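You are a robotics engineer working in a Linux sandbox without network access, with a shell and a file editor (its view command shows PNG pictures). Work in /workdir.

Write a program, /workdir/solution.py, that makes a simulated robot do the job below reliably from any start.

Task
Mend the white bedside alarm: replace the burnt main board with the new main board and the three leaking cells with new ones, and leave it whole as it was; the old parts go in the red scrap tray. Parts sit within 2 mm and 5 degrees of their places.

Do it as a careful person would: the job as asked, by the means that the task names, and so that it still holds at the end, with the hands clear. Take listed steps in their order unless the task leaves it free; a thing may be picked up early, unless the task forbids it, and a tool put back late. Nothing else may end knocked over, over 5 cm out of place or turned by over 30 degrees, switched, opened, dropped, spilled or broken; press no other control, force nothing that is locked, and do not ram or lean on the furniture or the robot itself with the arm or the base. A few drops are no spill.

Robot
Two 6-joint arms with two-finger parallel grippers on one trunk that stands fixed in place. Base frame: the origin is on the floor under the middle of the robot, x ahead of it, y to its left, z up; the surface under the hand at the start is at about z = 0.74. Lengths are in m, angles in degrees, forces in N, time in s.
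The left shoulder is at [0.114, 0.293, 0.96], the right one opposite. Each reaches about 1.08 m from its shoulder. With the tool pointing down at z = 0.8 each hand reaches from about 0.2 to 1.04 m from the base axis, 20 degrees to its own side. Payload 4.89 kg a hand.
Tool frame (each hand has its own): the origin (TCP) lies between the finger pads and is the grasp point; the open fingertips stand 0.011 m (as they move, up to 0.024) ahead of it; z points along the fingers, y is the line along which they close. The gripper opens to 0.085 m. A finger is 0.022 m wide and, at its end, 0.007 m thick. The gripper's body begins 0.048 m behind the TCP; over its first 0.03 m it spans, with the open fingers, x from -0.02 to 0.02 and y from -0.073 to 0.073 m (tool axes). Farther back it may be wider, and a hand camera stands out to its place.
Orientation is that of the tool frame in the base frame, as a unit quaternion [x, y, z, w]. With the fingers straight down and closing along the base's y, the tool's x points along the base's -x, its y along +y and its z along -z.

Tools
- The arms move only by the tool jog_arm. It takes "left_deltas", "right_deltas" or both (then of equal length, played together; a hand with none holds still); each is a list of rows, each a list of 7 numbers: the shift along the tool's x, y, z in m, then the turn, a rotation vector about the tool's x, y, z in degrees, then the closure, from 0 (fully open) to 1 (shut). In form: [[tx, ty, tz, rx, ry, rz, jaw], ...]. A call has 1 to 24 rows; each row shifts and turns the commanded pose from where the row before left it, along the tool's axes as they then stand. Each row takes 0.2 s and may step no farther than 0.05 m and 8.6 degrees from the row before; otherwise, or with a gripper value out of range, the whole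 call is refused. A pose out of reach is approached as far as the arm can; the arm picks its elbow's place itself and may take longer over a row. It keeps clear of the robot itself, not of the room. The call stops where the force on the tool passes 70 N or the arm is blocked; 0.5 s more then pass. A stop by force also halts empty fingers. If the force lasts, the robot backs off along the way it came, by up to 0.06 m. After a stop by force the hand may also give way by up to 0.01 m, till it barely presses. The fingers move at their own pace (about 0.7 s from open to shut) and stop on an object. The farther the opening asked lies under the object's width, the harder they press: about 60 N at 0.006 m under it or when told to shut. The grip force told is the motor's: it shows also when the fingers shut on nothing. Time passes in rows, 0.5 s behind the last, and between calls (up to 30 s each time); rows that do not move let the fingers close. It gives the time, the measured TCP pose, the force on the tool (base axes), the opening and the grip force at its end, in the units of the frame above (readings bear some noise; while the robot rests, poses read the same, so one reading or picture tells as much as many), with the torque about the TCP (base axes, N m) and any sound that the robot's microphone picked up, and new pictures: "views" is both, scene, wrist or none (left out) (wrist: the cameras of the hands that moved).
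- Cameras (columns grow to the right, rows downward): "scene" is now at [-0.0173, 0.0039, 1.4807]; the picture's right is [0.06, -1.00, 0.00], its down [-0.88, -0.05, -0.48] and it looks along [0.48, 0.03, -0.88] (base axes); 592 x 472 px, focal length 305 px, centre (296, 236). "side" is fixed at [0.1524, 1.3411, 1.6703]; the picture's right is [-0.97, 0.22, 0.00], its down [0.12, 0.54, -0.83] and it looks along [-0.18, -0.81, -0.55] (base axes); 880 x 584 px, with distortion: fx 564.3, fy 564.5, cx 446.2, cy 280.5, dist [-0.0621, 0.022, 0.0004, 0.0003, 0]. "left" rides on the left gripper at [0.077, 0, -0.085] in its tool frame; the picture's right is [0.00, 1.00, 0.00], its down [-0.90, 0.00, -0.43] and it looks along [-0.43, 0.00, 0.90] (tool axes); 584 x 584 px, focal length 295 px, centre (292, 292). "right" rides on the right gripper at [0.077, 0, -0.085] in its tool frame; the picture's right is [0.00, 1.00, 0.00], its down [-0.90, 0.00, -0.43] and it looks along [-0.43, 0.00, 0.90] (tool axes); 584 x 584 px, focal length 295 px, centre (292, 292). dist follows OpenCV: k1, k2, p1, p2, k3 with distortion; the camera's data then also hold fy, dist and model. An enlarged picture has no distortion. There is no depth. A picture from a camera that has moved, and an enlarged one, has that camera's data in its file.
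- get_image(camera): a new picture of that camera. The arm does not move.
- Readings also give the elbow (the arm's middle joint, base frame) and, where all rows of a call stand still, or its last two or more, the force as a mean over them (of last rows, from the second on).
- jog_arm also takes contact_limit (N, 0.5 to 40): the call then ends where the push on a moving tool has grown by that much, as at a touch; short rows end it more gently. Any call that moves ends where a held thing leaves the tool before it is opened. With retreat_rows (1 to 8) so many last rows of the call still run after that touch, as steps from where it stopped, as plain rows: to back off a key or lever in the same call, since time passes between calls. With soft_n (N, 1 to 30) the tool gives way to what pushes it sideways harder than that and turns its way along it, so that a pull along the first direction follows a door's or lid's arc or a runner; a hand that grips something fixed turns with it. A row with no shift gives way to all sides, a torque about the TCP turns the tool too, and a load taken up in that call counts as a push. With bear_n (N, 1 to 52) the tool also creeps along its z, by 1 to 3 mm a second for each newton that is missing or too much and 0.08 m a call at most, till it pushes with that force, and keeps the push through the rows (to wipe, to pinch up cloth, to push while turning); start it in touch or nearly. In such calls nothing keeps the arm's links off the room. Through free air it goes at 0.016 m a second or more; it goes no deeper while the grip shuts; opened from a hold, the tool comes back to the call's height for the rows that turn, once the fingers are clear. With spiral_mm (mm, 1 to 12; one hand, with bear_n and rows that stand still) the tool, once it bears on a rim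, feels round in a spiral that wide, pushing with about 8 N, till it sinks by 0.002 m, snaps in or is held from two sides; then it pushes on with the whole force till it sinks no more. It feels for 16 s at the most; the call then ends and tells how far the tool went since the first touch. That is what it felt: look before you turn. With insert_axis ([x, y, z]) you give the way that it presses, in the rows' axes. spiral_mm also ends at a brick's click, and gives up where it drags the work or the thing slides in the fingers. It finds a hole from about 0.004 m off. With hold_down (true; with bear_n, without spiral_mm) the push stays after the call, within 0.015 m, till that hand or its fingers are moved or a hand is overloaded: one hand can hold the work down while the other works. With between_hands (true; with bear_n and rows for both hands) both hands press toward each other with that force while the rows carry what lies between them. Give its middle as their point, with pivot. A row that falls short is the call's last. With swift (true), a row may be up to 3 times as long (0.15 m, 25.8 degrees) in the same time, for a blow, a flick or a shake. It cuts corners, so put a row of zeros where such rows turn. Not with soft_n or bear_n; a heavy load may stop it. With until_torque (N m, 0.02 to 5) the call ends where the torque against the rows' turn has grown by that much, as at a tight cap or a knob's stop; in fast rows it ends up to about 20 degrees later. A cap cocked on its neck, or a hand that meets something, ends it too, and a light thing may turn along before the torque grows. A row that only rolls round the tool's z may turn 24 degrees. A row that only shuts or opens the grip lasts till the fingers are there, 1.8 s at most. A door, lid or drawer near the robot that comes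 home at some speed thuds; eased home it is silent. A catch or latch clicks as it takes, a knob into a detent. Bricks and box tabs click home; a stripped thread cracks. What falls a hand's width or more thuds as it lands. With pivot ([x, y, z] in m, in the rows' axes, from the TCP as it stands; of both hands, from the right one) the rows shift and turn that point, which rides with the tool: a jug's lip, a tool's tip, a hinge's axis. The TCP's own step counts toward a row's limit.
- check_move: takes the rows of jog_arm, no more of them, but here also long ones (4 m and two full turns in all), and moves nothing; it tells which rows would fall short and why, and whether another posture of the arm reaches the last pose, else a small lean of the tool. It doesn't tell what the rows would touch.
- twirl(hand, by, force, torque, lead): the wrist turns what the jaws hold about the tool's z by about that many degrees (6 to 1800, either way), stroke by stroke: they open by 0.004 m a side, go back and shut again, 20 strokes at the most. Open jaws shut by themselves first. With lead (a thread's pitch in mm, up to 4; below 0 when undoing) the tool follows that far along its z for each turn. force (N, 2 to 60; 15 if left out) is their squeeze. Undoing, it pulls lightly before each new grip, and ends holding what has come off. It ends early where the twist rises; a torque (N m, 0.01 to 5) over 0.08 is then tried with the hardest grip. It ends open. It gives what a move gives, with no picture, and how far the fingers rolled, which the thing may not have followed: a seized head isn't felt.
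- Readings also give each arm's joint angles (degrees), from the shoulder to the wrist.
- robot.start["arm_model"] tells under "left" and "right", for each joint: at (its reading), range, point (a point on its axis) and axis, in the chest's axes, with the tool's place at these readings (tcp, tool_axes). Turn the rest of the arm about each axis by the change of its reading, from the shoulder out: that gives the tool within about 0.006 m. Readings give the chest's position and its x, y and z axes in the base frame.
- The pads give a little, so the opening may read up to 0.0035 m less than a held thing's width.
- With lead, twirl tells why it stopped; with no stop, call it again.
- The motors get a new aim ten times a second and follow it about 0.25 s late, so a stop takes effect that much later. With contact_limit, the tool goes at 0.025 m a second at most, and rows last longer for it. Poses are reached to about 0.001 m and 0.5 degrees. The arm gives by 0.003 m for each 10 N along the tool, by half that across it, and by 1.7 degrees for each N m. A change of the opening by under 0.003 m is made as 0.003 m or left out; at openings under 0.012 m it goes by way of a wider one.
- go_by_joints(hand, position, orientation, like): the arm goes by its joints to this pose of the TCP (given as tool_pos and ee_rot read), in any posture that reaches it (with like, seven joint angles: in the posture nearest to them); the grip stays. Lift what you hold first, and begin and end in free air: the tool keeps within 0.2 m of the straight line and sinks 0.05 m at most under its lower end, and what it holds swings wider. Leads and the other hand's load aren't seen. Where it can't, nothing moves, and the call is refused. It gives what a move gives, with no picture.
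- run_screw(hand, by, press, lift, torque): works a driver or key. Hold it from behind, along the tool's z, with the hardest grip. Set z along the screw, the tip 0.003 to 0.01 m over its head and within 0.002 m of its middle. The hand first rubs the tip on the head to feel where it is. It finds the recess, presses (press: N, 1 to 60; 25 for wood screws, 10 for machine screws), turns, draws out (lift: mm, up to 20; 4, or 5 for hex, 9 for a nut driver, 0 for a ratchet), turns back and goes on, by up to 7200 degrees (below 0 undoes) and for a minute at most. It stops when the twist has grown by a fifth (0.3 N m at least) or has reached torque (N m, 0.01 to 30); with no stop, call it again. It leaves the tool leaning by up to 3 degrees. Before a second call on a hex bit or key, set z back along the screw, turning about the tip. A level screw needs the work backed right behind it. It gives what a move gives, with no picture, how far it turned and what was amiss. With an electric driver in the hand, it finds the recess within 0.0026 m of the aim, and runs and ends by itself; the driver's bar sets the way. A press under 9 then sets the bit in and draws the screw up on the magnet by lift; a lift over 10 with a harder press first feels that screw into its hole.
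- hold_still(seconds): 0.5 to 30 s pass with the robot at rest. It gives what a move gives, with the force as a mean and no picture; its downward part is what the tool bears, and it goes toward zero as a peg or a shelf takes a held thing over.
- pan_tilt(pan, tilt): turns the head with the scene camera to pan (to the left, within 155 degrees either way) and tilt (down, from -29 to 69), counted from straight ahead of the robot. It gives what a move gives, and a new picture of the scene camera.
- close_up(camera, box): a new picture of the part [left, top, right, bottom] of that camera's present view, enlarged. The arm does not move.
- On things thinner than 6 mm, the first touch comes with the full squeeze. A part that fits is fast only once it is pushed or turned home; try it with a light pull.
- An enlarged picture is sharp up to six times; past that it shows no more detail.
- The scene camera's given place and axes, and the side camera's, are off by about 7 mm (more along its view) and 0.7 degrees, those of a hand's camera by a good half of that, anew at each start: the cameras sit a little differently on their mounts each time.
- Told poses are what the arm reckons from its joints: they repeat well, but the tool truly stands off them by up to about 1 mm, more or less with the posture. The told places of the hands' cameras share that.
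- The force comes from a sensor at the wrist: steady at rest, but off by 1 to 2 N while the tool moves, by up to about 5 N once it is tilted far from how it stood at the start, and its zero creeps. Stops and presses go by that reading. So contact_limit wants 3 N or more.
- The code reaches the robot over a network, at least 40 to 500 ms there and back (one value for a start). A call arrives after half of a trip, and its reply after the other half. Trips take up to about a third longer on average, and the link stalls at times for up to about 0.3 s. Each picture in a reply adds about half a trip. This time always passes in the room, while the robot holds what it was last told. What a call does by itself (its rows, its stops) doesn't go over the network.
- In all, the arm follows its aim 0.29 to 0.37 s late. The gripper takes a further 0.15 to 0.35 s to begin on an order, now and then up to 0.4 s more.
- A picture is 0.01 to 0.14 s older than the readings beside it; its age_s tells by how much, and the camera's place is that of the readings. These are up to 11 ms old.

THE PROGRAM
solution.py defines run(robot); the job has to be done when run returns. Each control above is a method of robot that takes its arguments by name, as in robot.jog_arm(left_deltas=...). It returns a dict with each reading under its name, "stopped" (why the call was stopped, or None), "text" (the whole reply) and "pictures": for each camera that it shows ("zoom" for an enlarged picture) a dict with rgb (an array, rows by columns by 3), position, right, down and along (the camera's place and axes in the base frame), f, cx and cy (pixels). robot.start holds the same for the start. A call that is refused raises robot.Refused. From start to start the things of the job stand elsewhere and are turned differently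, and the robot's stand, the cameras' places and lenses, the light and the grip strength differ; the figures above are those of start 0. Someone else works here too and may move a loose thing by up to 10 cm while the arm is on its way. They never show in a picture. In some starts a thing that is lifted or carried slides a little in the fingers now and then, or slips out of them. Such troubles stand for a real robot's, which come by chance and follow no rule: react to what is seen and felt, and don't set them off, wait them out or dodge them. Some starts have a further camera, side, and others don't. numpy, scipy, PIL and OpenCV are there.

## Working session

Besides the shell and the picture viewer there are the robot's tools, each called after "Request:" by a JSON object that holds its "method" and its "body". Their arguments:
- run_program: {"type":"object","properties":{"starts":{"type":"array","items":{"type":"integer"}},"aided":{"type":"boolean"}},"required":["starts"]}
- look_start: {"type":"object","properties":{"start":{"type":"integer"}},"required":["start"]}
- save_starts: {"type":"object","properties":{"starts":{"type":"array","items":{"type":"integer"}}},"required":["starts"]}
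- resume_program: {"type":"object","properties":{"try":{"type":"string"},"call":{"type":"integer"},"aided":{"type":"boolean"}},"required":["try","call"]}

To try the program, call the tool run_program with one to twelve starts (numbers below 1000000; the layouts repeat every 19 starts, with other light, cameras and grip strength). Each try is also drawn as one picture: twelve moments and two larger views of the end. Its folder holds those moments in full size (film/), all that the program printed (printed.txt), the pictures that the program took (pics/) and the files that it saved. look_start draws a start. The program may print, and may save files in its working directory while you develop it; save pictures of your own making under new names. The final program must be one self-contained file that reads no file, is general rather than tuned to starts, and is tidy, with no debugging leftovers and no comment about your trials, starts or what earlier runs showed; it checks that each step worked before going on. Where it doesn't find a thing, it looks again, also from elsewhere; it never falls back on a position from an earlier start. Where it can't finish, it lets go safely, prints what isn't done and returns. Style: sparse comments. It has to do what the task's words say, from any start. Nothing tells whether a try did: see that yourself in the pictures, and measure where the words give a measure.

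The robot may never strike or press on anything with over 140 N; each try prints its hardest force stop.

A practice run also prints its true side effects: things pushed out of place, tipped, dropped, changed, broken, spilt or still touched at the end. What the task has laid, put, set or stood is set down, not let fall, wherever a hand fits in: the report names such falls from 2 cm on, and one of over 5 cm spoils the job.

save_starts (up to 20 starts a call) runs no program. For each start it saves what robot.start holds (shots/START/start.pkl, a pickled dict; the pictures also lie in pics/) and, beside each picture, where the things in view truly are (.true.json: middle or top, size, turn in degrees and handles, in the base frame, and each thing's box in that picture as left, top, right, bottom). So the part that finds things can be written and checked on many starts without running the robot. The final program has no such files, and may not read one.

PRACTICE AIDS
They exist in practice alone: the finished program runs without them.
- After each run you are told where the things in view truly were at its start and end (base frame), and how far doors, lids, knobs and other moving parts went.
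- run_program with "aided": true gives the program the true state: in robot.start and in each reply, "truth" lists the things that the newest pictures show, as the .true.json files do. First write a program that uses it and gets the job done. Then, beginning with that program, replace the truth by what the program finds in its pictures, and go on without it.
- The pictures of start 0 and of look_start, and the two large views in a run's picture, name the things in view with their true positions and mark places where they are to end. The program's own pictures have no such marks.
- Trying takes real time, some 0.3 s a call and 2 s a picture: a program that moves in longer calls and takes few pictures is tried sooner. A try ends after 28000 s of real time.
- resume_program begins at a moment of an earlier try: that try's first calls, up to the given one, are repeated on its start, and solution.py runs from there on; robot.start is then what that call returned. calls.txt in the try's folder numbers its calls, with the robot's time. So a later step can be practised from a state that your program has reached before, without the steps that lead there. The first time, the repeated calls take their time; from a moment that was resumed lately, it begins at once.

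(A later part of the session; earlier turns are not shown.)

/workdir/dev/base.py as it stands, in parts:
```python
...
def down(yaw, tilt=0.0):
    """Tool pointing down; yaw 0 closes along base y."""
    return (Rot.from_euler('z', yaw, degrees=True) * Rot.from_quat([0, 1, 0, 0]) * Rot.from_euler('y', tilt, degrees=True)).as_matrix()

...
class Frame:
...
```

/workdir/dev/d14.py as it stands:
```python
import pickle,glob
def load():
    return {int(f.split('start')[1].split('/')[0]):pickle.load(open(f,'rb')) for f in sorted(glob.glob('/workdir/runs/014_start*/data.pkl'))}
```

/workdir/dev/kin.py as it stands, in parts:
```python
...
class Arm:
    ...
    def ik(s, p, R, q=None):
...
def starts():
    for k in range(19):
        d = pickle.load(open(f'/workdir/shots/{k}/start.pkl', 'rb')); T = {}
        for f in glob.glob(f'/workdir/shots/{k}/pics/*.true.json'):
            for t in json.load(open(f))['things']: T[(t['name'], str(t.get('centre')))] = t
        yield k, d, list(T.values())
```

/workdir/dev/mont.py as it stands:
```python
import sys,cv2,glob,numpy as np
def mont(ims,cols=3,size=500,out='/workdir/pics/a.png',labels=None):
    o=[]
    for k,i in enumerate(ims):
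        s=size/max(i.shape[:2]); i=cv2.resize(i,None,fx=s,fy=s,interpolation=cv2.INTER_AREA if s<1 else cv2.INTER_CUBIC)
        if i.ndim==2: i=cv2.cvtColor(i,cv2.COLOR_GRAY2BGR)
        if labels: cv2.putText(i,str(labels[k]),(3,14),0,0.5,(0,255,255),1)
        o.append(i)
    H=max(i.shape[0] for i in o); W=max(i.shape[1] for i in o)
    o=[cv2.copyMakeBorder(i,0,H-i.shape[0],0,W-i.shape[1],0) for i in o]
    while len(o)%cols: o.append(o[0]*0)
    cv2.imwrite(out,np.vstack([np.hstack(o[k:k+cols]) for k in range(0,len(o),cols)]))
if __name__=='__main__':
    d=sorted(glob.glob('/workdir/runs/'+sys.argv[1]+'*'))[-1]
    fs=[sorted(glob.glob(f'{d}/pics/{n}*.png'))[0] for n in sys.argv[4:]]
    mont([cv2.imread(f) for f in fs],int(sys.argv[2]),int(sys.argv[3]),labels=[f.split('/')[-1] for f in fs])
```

View /workdir/pics/a.png

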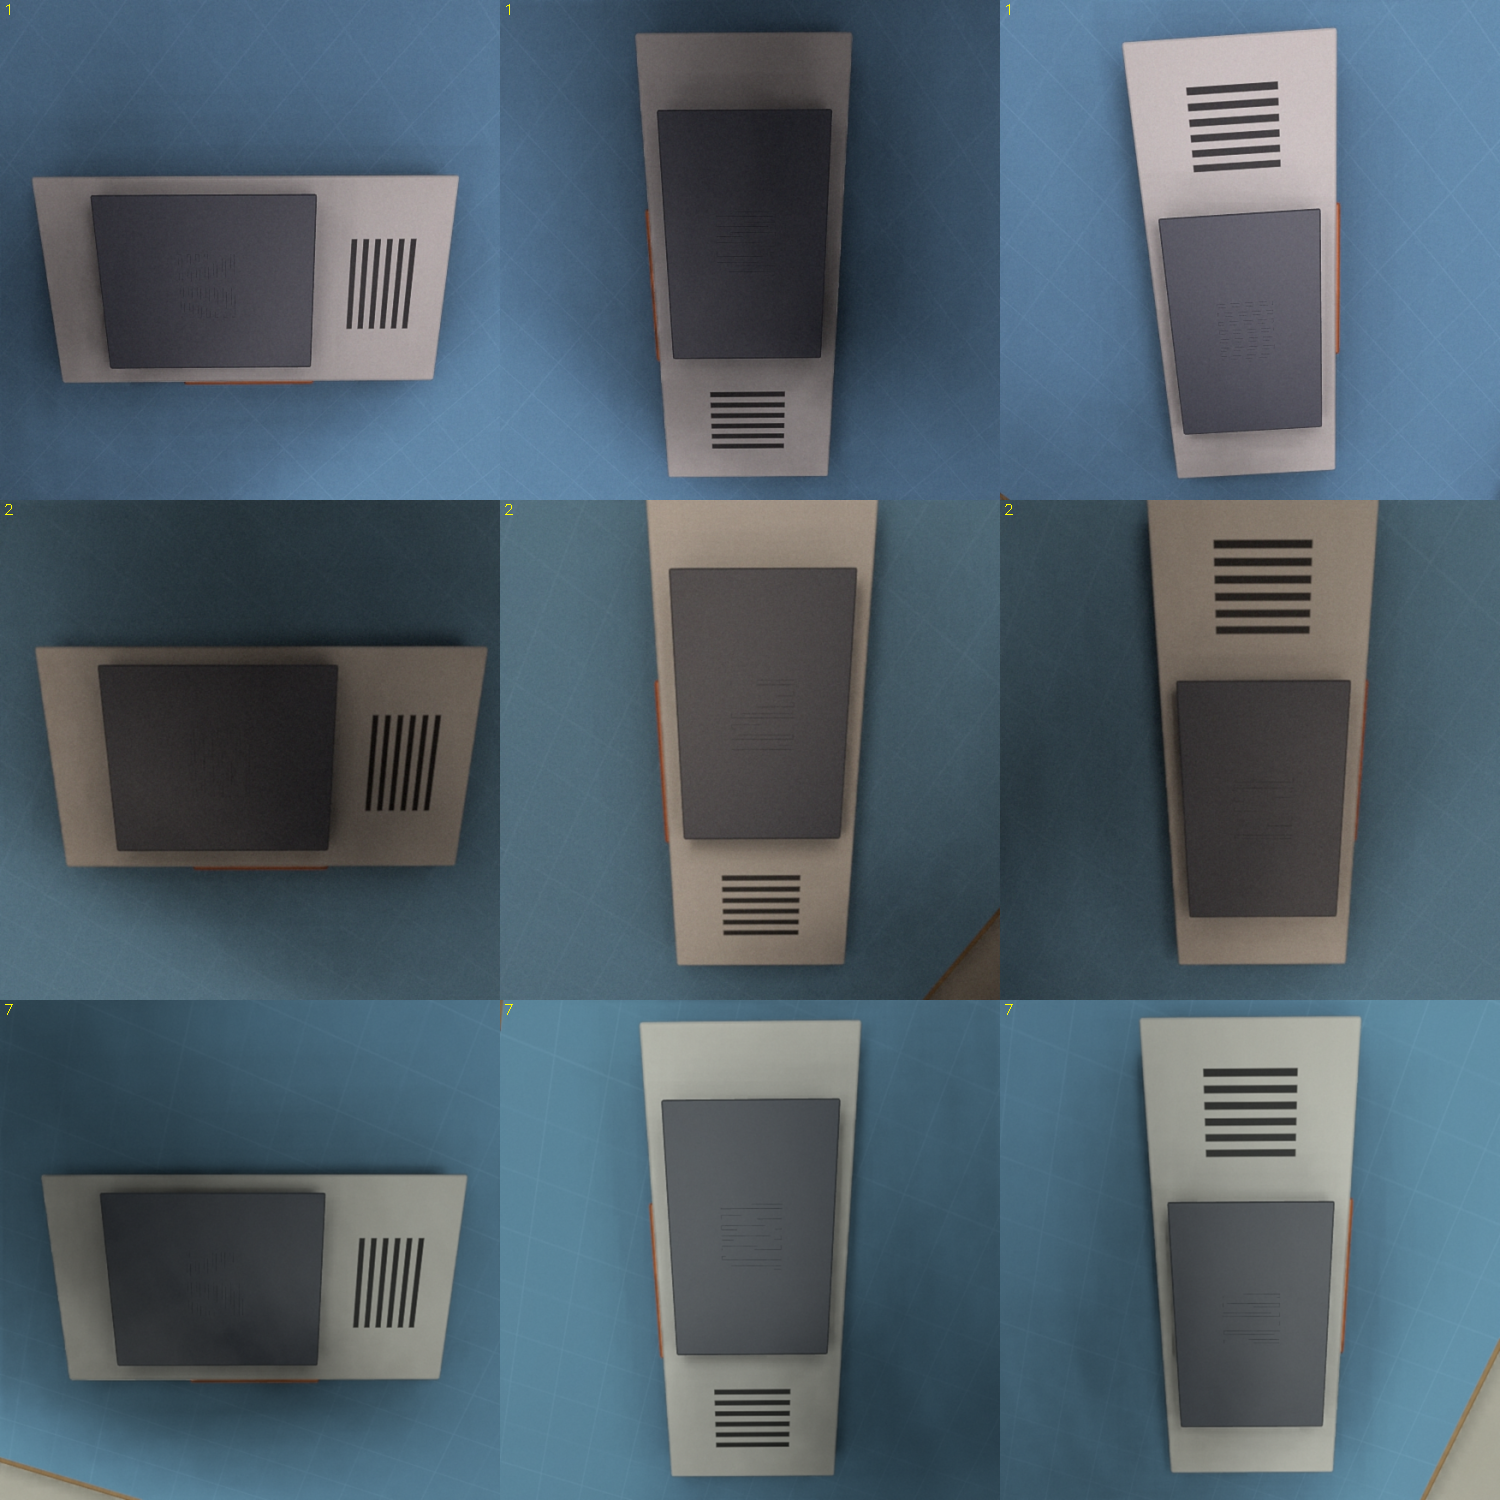

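View /workdir/pics/b.png

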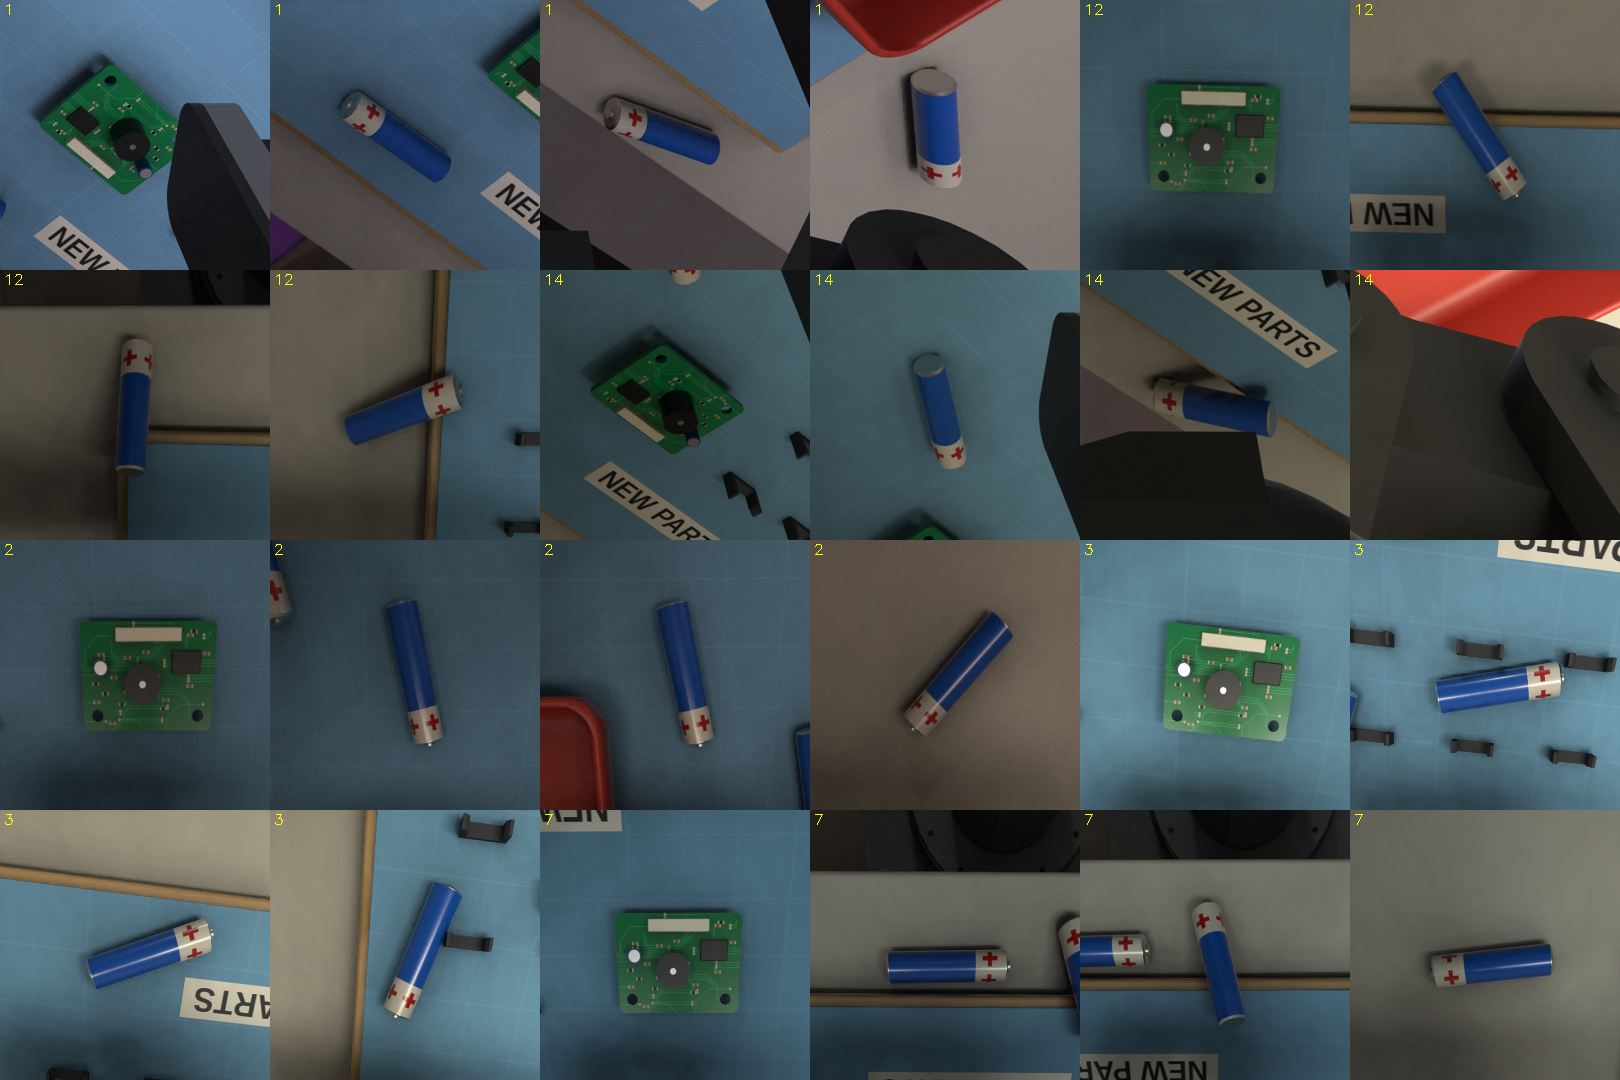

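```bash
cd /workdir/dev && python3 -c "
from d14 import *
D=load(); p=D[2][1][5][1]; print({k:v for k,v in p.items() if k!='rgb'})
from kin import *
for k,d,T in starts():
    g=lambda n:[t for t in T if n in t['name']]
    c=g('back shell')[0]; m=g('project')
    tr=g('tray')[0]; nb=g('new main')[0]
    mm=m[0] if m else None
    A=Arm(d,'left'); out=[]
    for dy in (0,-15,-30,-45):
        C=Frame(*c['centre'][:2],c['yaw']+dy); e=[]
        for R,pp in ((down(C.yaw+180,60),C(-0.064,0,0.772)),(down(C.yaw,-27),C(-0.088,0,0.771))):
            q=A.ik(pp,R); e.append(None if q is None else round(q[2]))
        out.append(e)
    print(k,'clock',c['centre'][:2],c['yaw'],'mat',mm and (mm.get('centre') or mm.get('top'))[:2],'tray',tr['top'][:2],tr['yaw'],'nb',nb['centre'][:2],'teal',[t['centre'][:2] for t in g('shirt') if t['centre'][1]>0],out)
"
```

```text
{'position': array([0.3807, 0.1449, 0.9976]), 'right': array([-0.5444,  0.8388,  0.0033]), 'down': array([0.7568, 0.4895, 0.4333]), 'along': array([ 0.3619,  0.2384, -0.9012]), 'f': 633.0, 'cx': 297.4, 'cy': 626.9, 'age_s': 0.036}
0 clock [0.391, 0.173] -79.0 mat [0.415, 0.173] tray [0.49, -0.032] -90.0 nb [0.34, 0.033] teal [[0.594, 0.687]] [[158, 157], [145, 148], [132, 139], [121, 131]]
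1 clock [0.411, 0.159] -134.0 mat [0.415, 0.123] tray [0.49, -0.082] -90.0 nb [0.34, -0.017] teal [[0.594, 0.637]] [[110, 122], [100, 115], [91, 108], [83, 103]]
2 clock [0.38, 0.145] -57.0 mat [0.415, 0.073] tray [0.49, -0.132] -90.0 nb [0.34, -0.067] teal [[0.593, 0.587]] [[172, 167], [166, 161], [153, 153], [140, 145]]
3 clock [0.45, 0.075] -128.0 mat [0.515, 0.055] tray [0.568, -0.157] -96.0 nb [0.426, -0.076] teal [[0.644, 0.587]] [[107, 116], [94, 107], [82, 99], [71, 92]]
4 clock [0.344, 0.077] -79.0 mat [0.433, 0.085] tray [0.513, 0.047] -24.0 nb [0.349, -0.05] teal [[0.593, 0.637]] [[164, 158], [153, 151], [140, 143], [128, 134]]
5 clock [0.393, 0.15] -96.0 mat [0.417, 0.074] tray [0.496, -0.13] -89.0 nb [0.345, -0.067] teal [[0.594, 0.587]] [[143, 146], [131, 138], [119, 129], [108, 121]]
6 clock [0.517, 0.081] -106.0 mat [0.433, 0.051] tray [0.504, -0.155] -91.0 nb [0.355, -0.087] teal [[0.594, 0.587]] [[115, 119], [101, 109], [87, 100], [73, 91]]
7 clock [0.462, 0.171] -72.0 mat [0.415, 0.123] tray [0.496, -0.037] -86.0 nb [0.34, -0.017] teal [[0.594, 0.637]] [[153, 149], [140, 141], [127, 132], [114, 124]]
8 clock [0.412, 0.114] -67.0 mat [0.465, 0.073] tray [0.54, -0.132] -90.0 nb [0.39, -0.067] teal [[0.644, 0.587]] [[161, 156], [153, 150], [140, 142], [127, 133]]
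9 clock [0.374, 0.033] -111.0 mat [0.419, 0.007] tray [0.49, -0.199] -91.0 nb [0.341, -0.132] teal [] [[133, 135], [120, 126], [107, 117], [95, 109]]
10 clock [0.501, 0.15] -122.0 mat [0.576, 0.162] tray [0.651, -0.043] -90.0 nb [0.501, 0.022] teal [[0.743, 0.687]] [[104, 114], [91, 105], [79, 98], [69, 91]]
11 clock [0.524, 0.193] -109.0 mat [0.465, 0.123] tray [0.54, -0.082] -90.0 nb [0.39, -0.017] teal [[0.644, 0.637]] [[110, 118], [97, 110], [85, 101], [74, 94]]
12 clock [0.386, 0.169] -134.0 mat [0.422, 0.084] tray [0.496, -0.045] 139.0 nb [0.344, -0.054] teal [[0.594, 0.587]] [[115, 127], [105, 119], [96, 113], [89, 108]]
13 clock [0.527, 0.15] -68.0 mat [0.443, 0.055] tray [0.524, -0.148] -88.0 nb [0.372, -0.087] teal [[0.594, 0.587]] [[144, 140], [134, 133], [121, 124], [107, 115]]
14 clock [0.447, 0.28] -98.0 mat [0.415, 0.173] tray [0.49, -0.032] -90.0 nb [0.34, 0.033] teal [[0.594, 0.687]] [[128, 136], [117, 128], [107, 121], [98, 114]]
15 clock [0.654, 0.209] -105.0 mat [0.565, 0.123] tray [0.64, -0.082] -90.0 nb [0.49, -0.017] teal [[0.744, 0.637]] [[90, 98], [74, 88], [57, 78], [39, 69]]
16 clock [0.427, 0.195] -60.0 mat [0.465, 0.173] tray [0.54, -0.032] -90.0 nb [0.39, 0.033] teal [[0.644, 0.687]] [[167, 161], [155, 153], [142, 145], [129, 136]]
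17 clock [0.54, 0.171] -104.0 mat [0.465, 0.173] tray [0.54, -0.032] -90.0 nb [0.39, 0.033] teal [[0.644, 0.687]] [[113, 119], [99, 109], [86, 101], [73, 93]]
18 clock [0.469, 0.219] -106.0 mat [0.56, 0.232] tray [0.653, 0.124] -162.0 nb [0.477, 0.096] teal [] [[121, 129], [109, 121], [98, 113], [89, 106]]
```

```bash
cd /workdir/dev && ls ../runs/009_start0/pics/*.png ../runs/010_start0/pics/*.png ../runs/011_start0/pics/*.png ../runs/006_start0/pics/*.png | grep -v side | xargs -n1 basename | tr '\n' ' '; python3 -c "
from mont import *
import glob
f=lambda r,n: cv2.imread(sorted(glob.glob(f'/workdir/runs/{r}_start0/pics/{n}*.png'))[0])
L=[('006','102'),('009','151'),('009','153'),('010','200'),('010','207'),('010','212'),('011','250'),('011','277'),('011','341')]
mont([f(*a) for a in L],3,520,labels=L)"
```

```text
098_left.png 099_zoom.png 100_right.png 102_zoom.png 103_right.png 104_zoom.png 110_left.png 111_zoom.png 138_left.png 140_left.png 141_zoom.png 149_right.png 151_zoom.png 152_right.png 153_zoom.png 154_right.png 155_right.png 156_zoom.png 157_right.png 158_zoom.png 159_right.png 160_zoom.png 162_right.png 163_zoom.png 164_right.png 165_zoom.png 167_zoom.png 176_zoom.png 177_right.png 189_zoom.png 191_zoom.png 192_right.png 199_right.png 200_zoom.png 207_zoom.png 211_right.png 212_zoom.png 231_right.png 232_right.png 250_zoom.png 267_right.png 277_zoom.png 299_right.png 309_zoom.png 332_right.png 341_zoom.png 363_right.png 367_scene.png 370_zoom.png 371_zoom.png 374_zoom.png 375_zoom.png 378_zoom.png 379_zoom.png 
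```

View /workdir/pics/a.png

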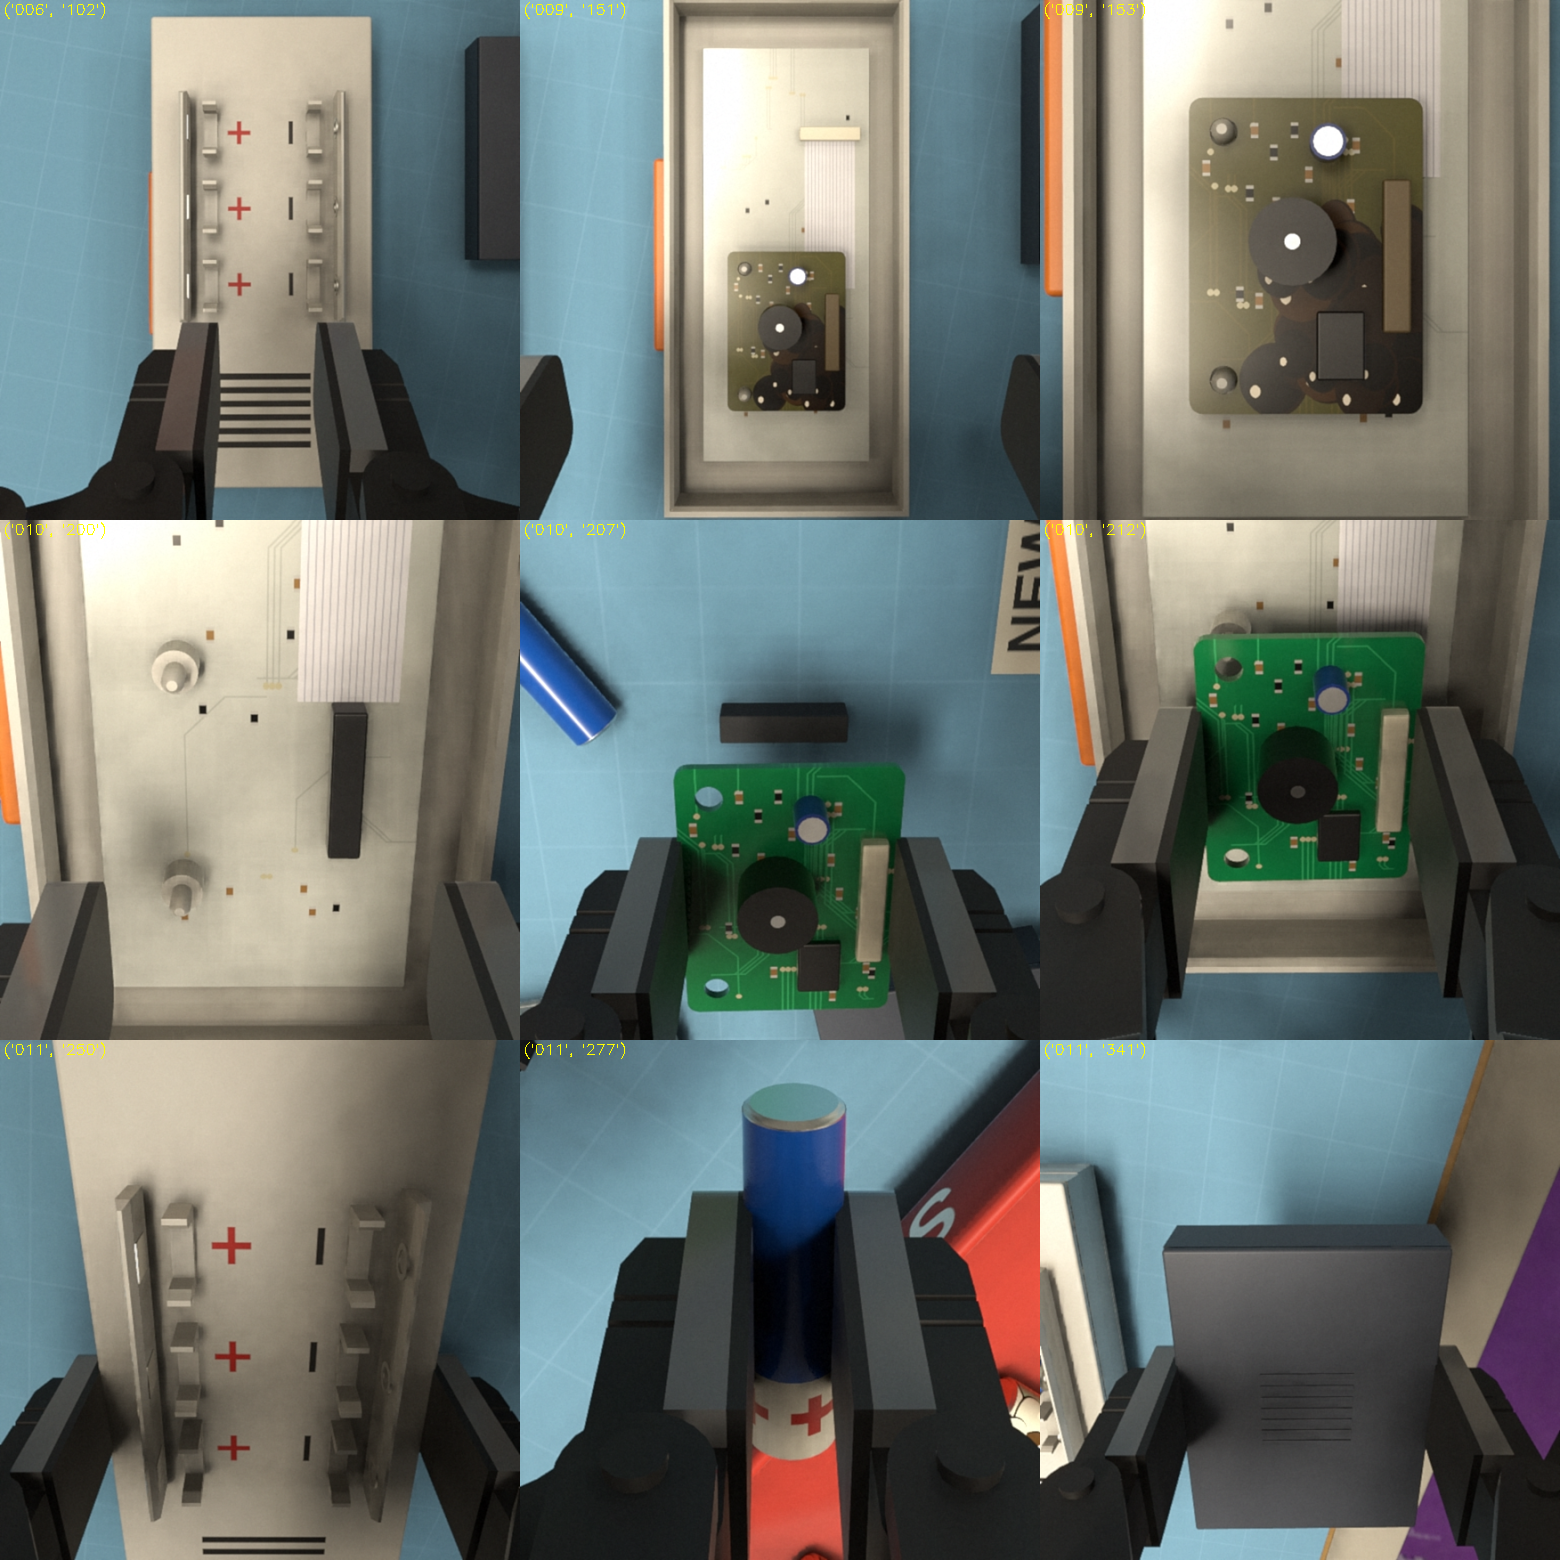

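```bash
cd /workdir
mkdir -p src && cat > src/a_vision.py <<'E'
"""Mends the bedside alarm: new main board, new cells, old parts into the scrap tray.

The left hand holds the clock, the right hand does the work. Every part is measured by
fitting its edges to a hand-camera picture just before it is gripped or put in.
Lengths are in metres and angles in degrees; poses are 4 x 4 matrices in the base frame.
"""
import itertools

import cv2
import numpy as np
from numpy.linalg import inv, norm
from scipy.spatial.transform import Rotation


# Geometry

def frame(x=0.0, y=0.0, z=0.0, yaw=0.0, pitch=0.0, roll=0.0):
    pose = np.eye(4)
    pose[:3, :3] = Rotation.from_euler('ZYX', [yaw, pitch, roll], degrees=True).as_matrix()
    pose[:3, 3] = x, y, z
    return pose


def nudge(step):
    """Pose of a shift and a rotation vector in radians."""
    pose = np.eye(4)
    pose[:3, :3] = cv2.Rodrigues(np.array(step[3:], float))[0]
    pose[:3, 3] = step[:3]
    return pose


def apply(pose, points):
    return np.asarray(points, float) @ pose[:3, :3].T + pose[:3, 3]


def wrap(angle):
    return (angle + 180) % 360 - 180


def heading(pose):
    return np.degrees(np.arctan2(pose[1, 0], pose[0, 0]))


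def apart(a, b):
    """Distance and angle between two poses."""
    turn = Rotation.from_matrix(a[:3, :3].T @ b[:3, :3]).magnitude()
    return norm(a[:3, 3] - b[:3, 3]), np.degrees(turn)


def at_height(pose, z):
    pose = pose.copy()
    pose[2, 3] = z
    return pose


def lattice(xs, ys, zs=(0.0,)):
    return np.array(list(itertools.product(xs, ys, zs)), float)


def patch(x0, x1, y0, y1, z=0.0, step=0.005):
    return lattice(np.linspace(x0, x1, int((x1 - x0) / step) + 2),
                   np.linspace(y0, y1, int((y1 - y0) / step) + 2), [z])


# Shapes. An edge sample is a row of point, tangent and the side it is seen from.

def edge(a, b, seen_from=(0, 0, 1), step=0.004):
    a, b = np.array(a, float), np.array(b, float)
    count = max(1, int(norm(b - a) / step))
    points = a + np.outer((np.arange(count) + 0.5) / count, b - a)
    return np.hstack([points, np.tile([*(b - a) / norm(b - a), *seen_from], (count, 1))])


def rectangle(length, width, z, x=0.0, y=0.0, corner=0.001, walls=False, step=0.004):
    """Edges of a level rectangle; with walls, each is seen only from outside its wall."""
    a, b, sides = length / 2, width / 2, []
    for s in (-1, 1):
        sides.append(edge((x - a + corner, y + s * b, z), (x + a - corner, y + s * b, z),
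                          (0, s, 0) if walls else (0, 0, 1), step))
        sides.append(edge((x + s * a, y - b + corner, z), (x + s * a, y + b - corner, z),
                          (s, 0, 0) if walls else (0, 0, 1), step))
    return np.vstack(sides)


def placed(pose, samples):
    turn = pose[:3, :3].T
    return np.hstack([apply(pose, samples[:, :3]), samples[:, 3:6] @ turn, samples[:, 6:] @ turn])


class Shape:
    """A part's edges and colours in its own frame, whose origin is under its middle."""

    def __init__(self, size, edges, colours=()):
        self.size = np.array(size)
        self.samples = np.vstack(edges)
        self.colours = colours

    def box(self):
        return np.array([[-0.5, -0.5, 0], [0.5, 0.5, 1]]) * self.size

    def corners(self):
        return lattice(*self.box().T)

    def edges(self, eye):
        sight = eye - self.samples[:, :3]
        facing = np.sum(sight * self.samples[:, 6:], 1) / norm(sight, axis=1)
        return self.samples[facing > 0.08]


# Pictures

class View:
    """A picture with its camera's pose and the boxes that may hide things in it."""

    def __init__(self, picture, mount=np.eye(4), blinds=()):
        told = np.eye(4)
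        axes = np.array([picture['right'], picture['down'], picture['along']]).T
        told[:3, :3] = Rotation.from_matrix(axes).as_matrix()
        told[:3, 3] = picture['position']
        self.pose = told @ mount
        self.f = picture['f']
        self.centre = np.array([picture['cx'], picture['cy']]) - 0.5
        self.rgb = cv2.GaussianBlur(picture['rgb'].astype(np.float32), (0, 0), 0.9)
        self.blinds = list(blinds)

    def pixels(self, points, mount=np.eye(4)):
        local = apply(inv(self.pose @ mount), points)
        scale = self.f / np.maximum(local[..., 2], 1e-3)
        return self.centre + local[..., :2] * scale[..., None], scale

    def shows(self, points):
        pixels = self.pixels(points)[0]
        shown = np.all((pixels > 2) & (pixels < np.array(self.rgb.shape[1::-1]) - 3), -1)
        for pose, (low, high) in self.blinds:
            into = inv(pose)
            eye = apply(into, self.pose[:3, 3])
            ray = apply(into, points) - eye + 1e-9
            a, b = (low - eye) / ray, (high - eye) / ray
            enter, leave = np.minimum(a, b).max(-1), np.maximum(a, b).min(-1)
            shown &= (enter > leave) | (enter > 1) | (leave < 0)
        return shown

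    def sample(self, pixels):
        return cv2.remap(self.rgb, pixels.astype(np.float32), None, cv2.INTER_LINEAR,
                         borderMode=cv2.BORDER_REPLICATE)


CONTRAST = np.array([[1 / 3, 1 / 3, 1 / 3], [1, 0, -1], [-0.5, 1, -0.5]], np.float32).T


def find_edges(view, samples, reach):
    """For each sample: the nearby image edge as a pixel and a normal, and its strength."""
    pixels, scale = view.pixels(samples[:, :3])
    along = view.pixels(samples[:, :3] + 0.0012 * samples[:, 3:6])[0] - pixels
    normal = along[:, ::-1] * [1, -1] / (norm(along, axis=1)[:, None] + 1e-9)
    span = max(2, int(np.ceil(reach * np.median(scale))))
    offsets = np.arange(-span - 2, span + 3)
    line = pixels[:, None] + offsets[:, None] * normal[:, None]
    profile = np.mean([view.sample(line + t * along[:, None]) for t in np.linspace(-1, 1, 5)], 0)
    slope = norm((profile[:, 2:] - profile[:, :-2]) @ CONTRAST, axis=2)
    slope /= profile.mean((1, 2))[:, None] + 15
    before, middle, after = slope[:, :-2], slope[:, 1:-1], slope[:, 2:]
    peaks = np.where((middle >= before) & (middle > after), middle, 0)
    best = np.argmax(np.sqrt(peaks) * np.exp(-(offsets[2:-2] / span) ** 2), 1)
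    pick = np.arange(len(best)), best
    bend = np.maximum(2 * middle[pick] - before[pick] - after[pick], 1e-6)
    shift = best - span + np.clip(0.5 * (after[pick] - before[pick]) / bend, -0.5, 0.5)
    return pixels + shift[:, None] * normal, normal, peaks[pick]


def spread(x=0.0, y=0.0, z=0.0, roll=0.0, pitch=0.0, yaw=0.0):
    return np.array([x, y, z, *np.radians([roll, pitch, yaw])])


LEVEL = spread(x=0.02, y=0.02, yaw=10)


def fit(shape, views, pose, free=LEVEL, free_mount=spread(), reach=0.003):
    """Fits a shape to pictures. Gives its pose, the share of its visible edges that were
    found, and the correction of the camera's mount."""
    sigma = np.concatenate([free, free_mount])
    loose = np.flatnonzero(sigma)
    state, share = np.zeros(12), 0.0
    for window in np.geomspace(reach, 0.0008, 6):
        now, mount = pose @ nudge(state[:6]), nudge(state[6:])
        found = []
        for view in views:
            seen = view.remounted(mount)
            samples = shape.edges(apply(inv(now), seen.pose[:3, 3]))
            samples = samples[seen.shows(apply(now, samples[:, :3]))]
            if len(samples) >= 8:
                found.append((view, samples[:, :3],
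                              *find_edges(seen, placed(now, samples), window)))
        if not found:
            return pose, 0.0, np.eye(4)

        def misses(values):
            part, camera, out = pose @ nudge(values[:6]), nudge(values[6:]), []
            for view, points, target, normal, _ in found:
                pixels, scale = view.pixels(apply(part, points), camera)
                out.append(np.sum((pixels - target) * normal, 1) / scale)
            return np.concatenate(out)

        trust = np.clip(np.concatenate([f[4] for f in found]) / 0.06, 0, 1) ** 2
        miss = misses(state)
        slopes = np.array([(misses(state + 1e-5 * np.eye(12)[i]) - miss) / 1e-5 for i in loose]).T
        step = np.zeros(len(loose))
        for scale in (window / 2, window / 3, window / 4, window / 4):
            weight = trust / (1 + ((miss + slopes @ step) / scale) ** 2) ** 2 / 0.0003 ** 2
            prior = sigma[loose] ** -2
            step = -np.linalg.solve(slopes.T * weight @ slopes + np.diag(prior),
                                    slopes.T * weight @ miss + prior * state[loose])
        state[loose] += step
        share = np.mean((np.abs(miss + slopes @ step) < 0.00045) & (trust > 0.3))
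    return pose @ nudge(state[:6]), share, nudge(state[6:])
E
python3 - <<'E'
import re
s=open('/workdir/src/a_vision.py').read()
s=s.replace("import itertools\n","import copy\nimport itertools\n")
s=s.replace("    def pixels(self, points, mount","    def remounted(self, mount):\n        other = copy.copy(self)\n        other.pose = self.pose @ mount\n        return other\n\n    def pixels(self, points, mount")
open('/workdir/src/a_vision.py','w').write(s)
E
cat > dev/t1.py <<'E'
import sys; sys.path.insert(0,'/workdir/src')
from a_vision import *
from d14 import load; from mont import mont
D=load()
S=Shape((.15,.07,.041),[rectangle(.15,.07,.026),rectangle(.075,.055,.041,x=.014)])
def ortho(v,T,z,x0,x1,y0,y1,res):
    X,Y=np.meshgrid(np.arange(x0,x1,res),np.arange(y0,y1,res))
    return v.sample(v.pixels(apply(T,np.dstack([X,Y,X*0+z])))[0])
ims=[]
for k,(T,o) in D.items():
    c=[t for t in T if t['name']=='clock back shell'][0]
    P=frame(*c['centre'][:2],0.751,c['yaw'])
    vs=[View(p) for t,p in o if t=='clock']
    P2,q,M=fit(S,vs,P,LEVEL,spread(.005,.005,.005,.6,.6,.6),reach=0.012)
    vs=[v.remounted(M) for v in vs]
    P2,q2,M2=fit(S,vs,P2,LEVEL,spread(.005,.005,.005,.6,.6,.6),reach=0.002)
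    vs=[v.remounted(M2) for v in vs]; M=M@M2
    print(k,round(q,2),round(q2,2),((inv(P)@P2)[:2,3]*1e3).round(2),round(heading(P2)-c['yaw'],2),(M[:3,3]*1e3).round(2),Rotation.from_matrix(M[:3,:3]).as_rotvec(degrees=True).round(2))
    for v in vs:
        P3,q3,_=fit(S,[v],P2,spread(.02,.02,.02,0,0,10)); print('    ',round(q3,2),((inv(P2)@P3)[:3,3]*1e3).round(2),round(heading(P3)-heading(P2),2))
    im=ortho(vs[2],P2,.026,-.08,-.02,-.02,.02,.00005).mean(2)
    pr=im[200:600].mean(0); g=np.abs(np.gradient(pr)); pk=[i for i in range(12,len(g)-12) if g[i]==g[i-12:i+13].max() and g[i]>.3*g.max()]
    print('  grille u',np.round(-80+np.array(pk)*.05,2))
    pr=im[:,380:880].mean(1); g=np.abs(np.gradient(pr)); print('  v',-20+g[:400].argmax()*.05,g[400:].argmax()*.05)
E
cd dev && python3 t1.py
```

```text
1 1.0 1.0 [-0.42 -0.48] 0.59 [ 0.83  0.34 -6.99] [-0.01  0.4  -0.07]
     1.0 [-0.02  0.11 -0.11] 0.0
     1.0 [ 0.04 -0.03 -0.  ] -0.01
     1.0 [-0.04 -0.06 -0.08] -0.02
  grille u [-75.   -62.3  -60.2  -57.95 -55.85 -53.6  -51.5  -49.25 -47.15 -44.9
 -42.8  -40.5  -38.45 -25.05]
  v -15.5 15.200000000000001
12 1.0 1.0 [0.52 0.46] -1.98 [ 0.44  1.81 -0.11] [-0.27 -1.15  1.97]
     1.0 [ 0.01  0.04 -0.2 ] -0.01
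     1.0 [ 0.03 -0.02  0.26] -0.01
     0.99 [-0.02 -0.01  0.01] 0.02
  grille u [-75.   -62.25 -60.25 -57.9  -55.9  -53.55 -51.55 -49.2  -47.2  -44.8
 -42.85 -40.45 -38.5  -25.05]
  v -15.35 15.25
14 1.0 1.0 [ 0.67 -0.05] 1.03 [ 2.59 -3.35 -5.5 ] [-0.22 -0.13 -0.58]
     1.0 [ 0.02 -0.    0.03] -0.04
     0.99 [-0.02 -0.01 -0.04] 0.01
     1.0 [-0.01  0.02  0.04] 0.01
  grille u [-75.05 -62.2  -60.2  -57.85 -55.85 -53.5  -51.5  -49.1  -47.1  -44.8
 -42.75 -40.4  -38.4  -23.95]
  v -15.45 15.200000000000001
2 1.0 1.0 [0.05 0.21] -0.15 [-5.23  1.86  4.49] [0.09 0.4  0.49]
     1.0 [0.1  0.02 0.07] 0.02
     1.0 [-0.06 -0.04  0.13] -0.01
     0.97 [-0.05  0.03 -0.1 ] -0.02
  grille u [-62.15 -60.3  -57.85 -55.95 -53.6  -51.4  -49.3  -47.1  -44.9  -42.85
 -40.5  -38.5  -25.75]
  v -15.3 15.350000000000001
3 0.97 0.97 [ 0.31 -0.07] 0.45 [-4.28  2.06  0.4 ] [ 0.26  0.09 -0.51]
     1.0 [-0.41 -0.02  0.09] -0.01
     1.0 [0.02 0.06 0.14] -0.03
     1.0 [ 0.04 -0.    0.02] 0.01
  grille u [-74.95 -62.2  -60.25 -57.9  -55.8  -53.5  -51.5  -49.25 -47.1  -44.85
 -42.8  -40.45 -38.3  -25.3 ]
  v -15.399999999999999 15.3
7 0.99 1.0 [-0.83  0.  ] 0.39 [-0.49  2.58 -5.21] [ 0.52 -0.02  0.06]
     0.98 [-0.01  0.01  0.07] 0.01
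     1.0 [ 0.02 -0.01 -0.03] -0.02
     0.99 [-0.01 -0.02 -0.06] -0.0
  grille u [-75.   -62.25 -60.3  -57.9  -55.85 -53.55 -51.5  -49.2  -47.15 -44.9
 -42.8  -40.5  -38.45 -25.35]
  v -15.35 15.3
```

```bash
cd /workdir/dev && cat > vt.py <<'E'
import sys,json,glob; sys.path.insert(0,'/workdir/src')
from a_vision import *
from mont import mont
def pic(run,n):
    f=sorted(glob.glob(f'/workdir/runs/{run}*/pics/{int(n):03d}_*.png'))[0]
    j=json.load(open(f[:-4]+'.json')); j['rgb']=cv2.imread(f)[...,::-1].copy(); return j
def ortho(v,T,z,x0,x1,y0,y1,res):
    X,Y=np.meshgrid(np.arange(x0,x1,res),np.arange(y1,y0,-res))
    return v.sample(v.pixels(apply(T,np.dstack([X,Y,X*0+z])))[0])
def ruled(v,T,z,x0,x1,y0,y1,res,g=0.01):
    im=ortho(v,T,z,x0,x1,y0,y1,res)[...,::-1].astype(np.uint8).copy()
    for x in np.arange(np.ceil(x0/g)*g,x1,g):
        c=int(round((x-x0)/res)); cv2.line(im,(c,0),(c,12),(0,0,255),1); cv2.putText(im,str(round(x*1e3)),(c+2,22),0,.35,(0,0,255))
        for y in np.arange(np.ceil(y0/g)*g,y1,g): cv2.circle(im,(c,int(round((y1-y)/res))),1,(255,0,255),-1)
    for y in np.arange(np.ceil(y0/g)*g,y1,g):
        r=int(round((y1-y)/res)); cv2.line(im,(0,r),(12,r),(0,0,255),1); cv2.putText(im,str(round(y*1e3)),(14,r+4),0,.35,(0,0,255))
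    return im
def draw(v,S,T,col=(0,255,0),im=None,k=1):
    im=cv2.resize(v.rgb[...,::-1].astype(np.uint8),None,fx=k,fy=k,interpolation=cv2.INTER_CUBIC) if im is None else im
    s=placed(T,S.edges(apply(inv(T),v.pose[:3,3]))); vis=v.shows(s[:,:3])
    for p,ok in zip(v.pixels(s[:,:3])[0],vis): cv2.circle(im,tuple(np.round(((p+.5)*k-.5)*8).astype(int)),10,col if ok else (0,0,255),-1,cv2.LINE_AA,3)
    return im
E
cat > t2.py <<'E'
from vt import *
p=pic('006',102); print({k:v for k,v in p.items() if k!='rgb'})
FULL=spread(.02,.02,.01,1,1,10)
P=frame(0.391,0.173,0.751,-79)
S=Shape((.15,.07,.041),[rectangle(.15,.07,.026)]+[rectangle(.00205,.0306,.026,x=-.06125+.00436*i,corner=.0009) for i in range(6)])
v=View(p); 
S0=Shape((.15,.07,.041),[rectangle(.15,.07,.026)])
P1,q,_=fit(S0,[v],P,FULL,reach=.01); P1,q,_=fit(S,[v],P1,FULL,reach=.001); print(q,P1[:3,3])
a=ruled(v,P1,.026,-.08,.08,-.042,.042,.00011)
v=View(pic('009',151)); C=Shape((.15,.07,.016),[rectangle(.15,.07,.016)])
best=max((fit(C,[v],P@frame(dx,dy,0),FULL,reach=.002) for dx in np.arange(-.008,.009,.002) for dy in np.arange(-.008,.009,.002)),key=lambda r:r[1]); P2=best[0]; print(best[1],P2[:3,3])
b=ruled(v,P2,.016,-.08,.08,-.042,.042,.00011)
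cv2.imwrite('/workdir/pics/a.png',np.vstack([a,b]))
np.save('P2.npy',P2)
E
python3 t2.py
```

```text
{'position': [0.3912, 0.1707, 0.986], 'right': [-0.982, -0.1888, 0.0012], 'down': [-0.1888, 0.9819, 0.0112], 'along': [-0.0033, 0.0108, -0.9999], 'f': 717.4, 'cx': 292.0, 'cy': 292.0, 'age_s': 0.021}
0.8578431372549019 [0.39037437 0.17063461 0.75631273]
1.0 [0.38876528 0.17014354 0.74817235]
```

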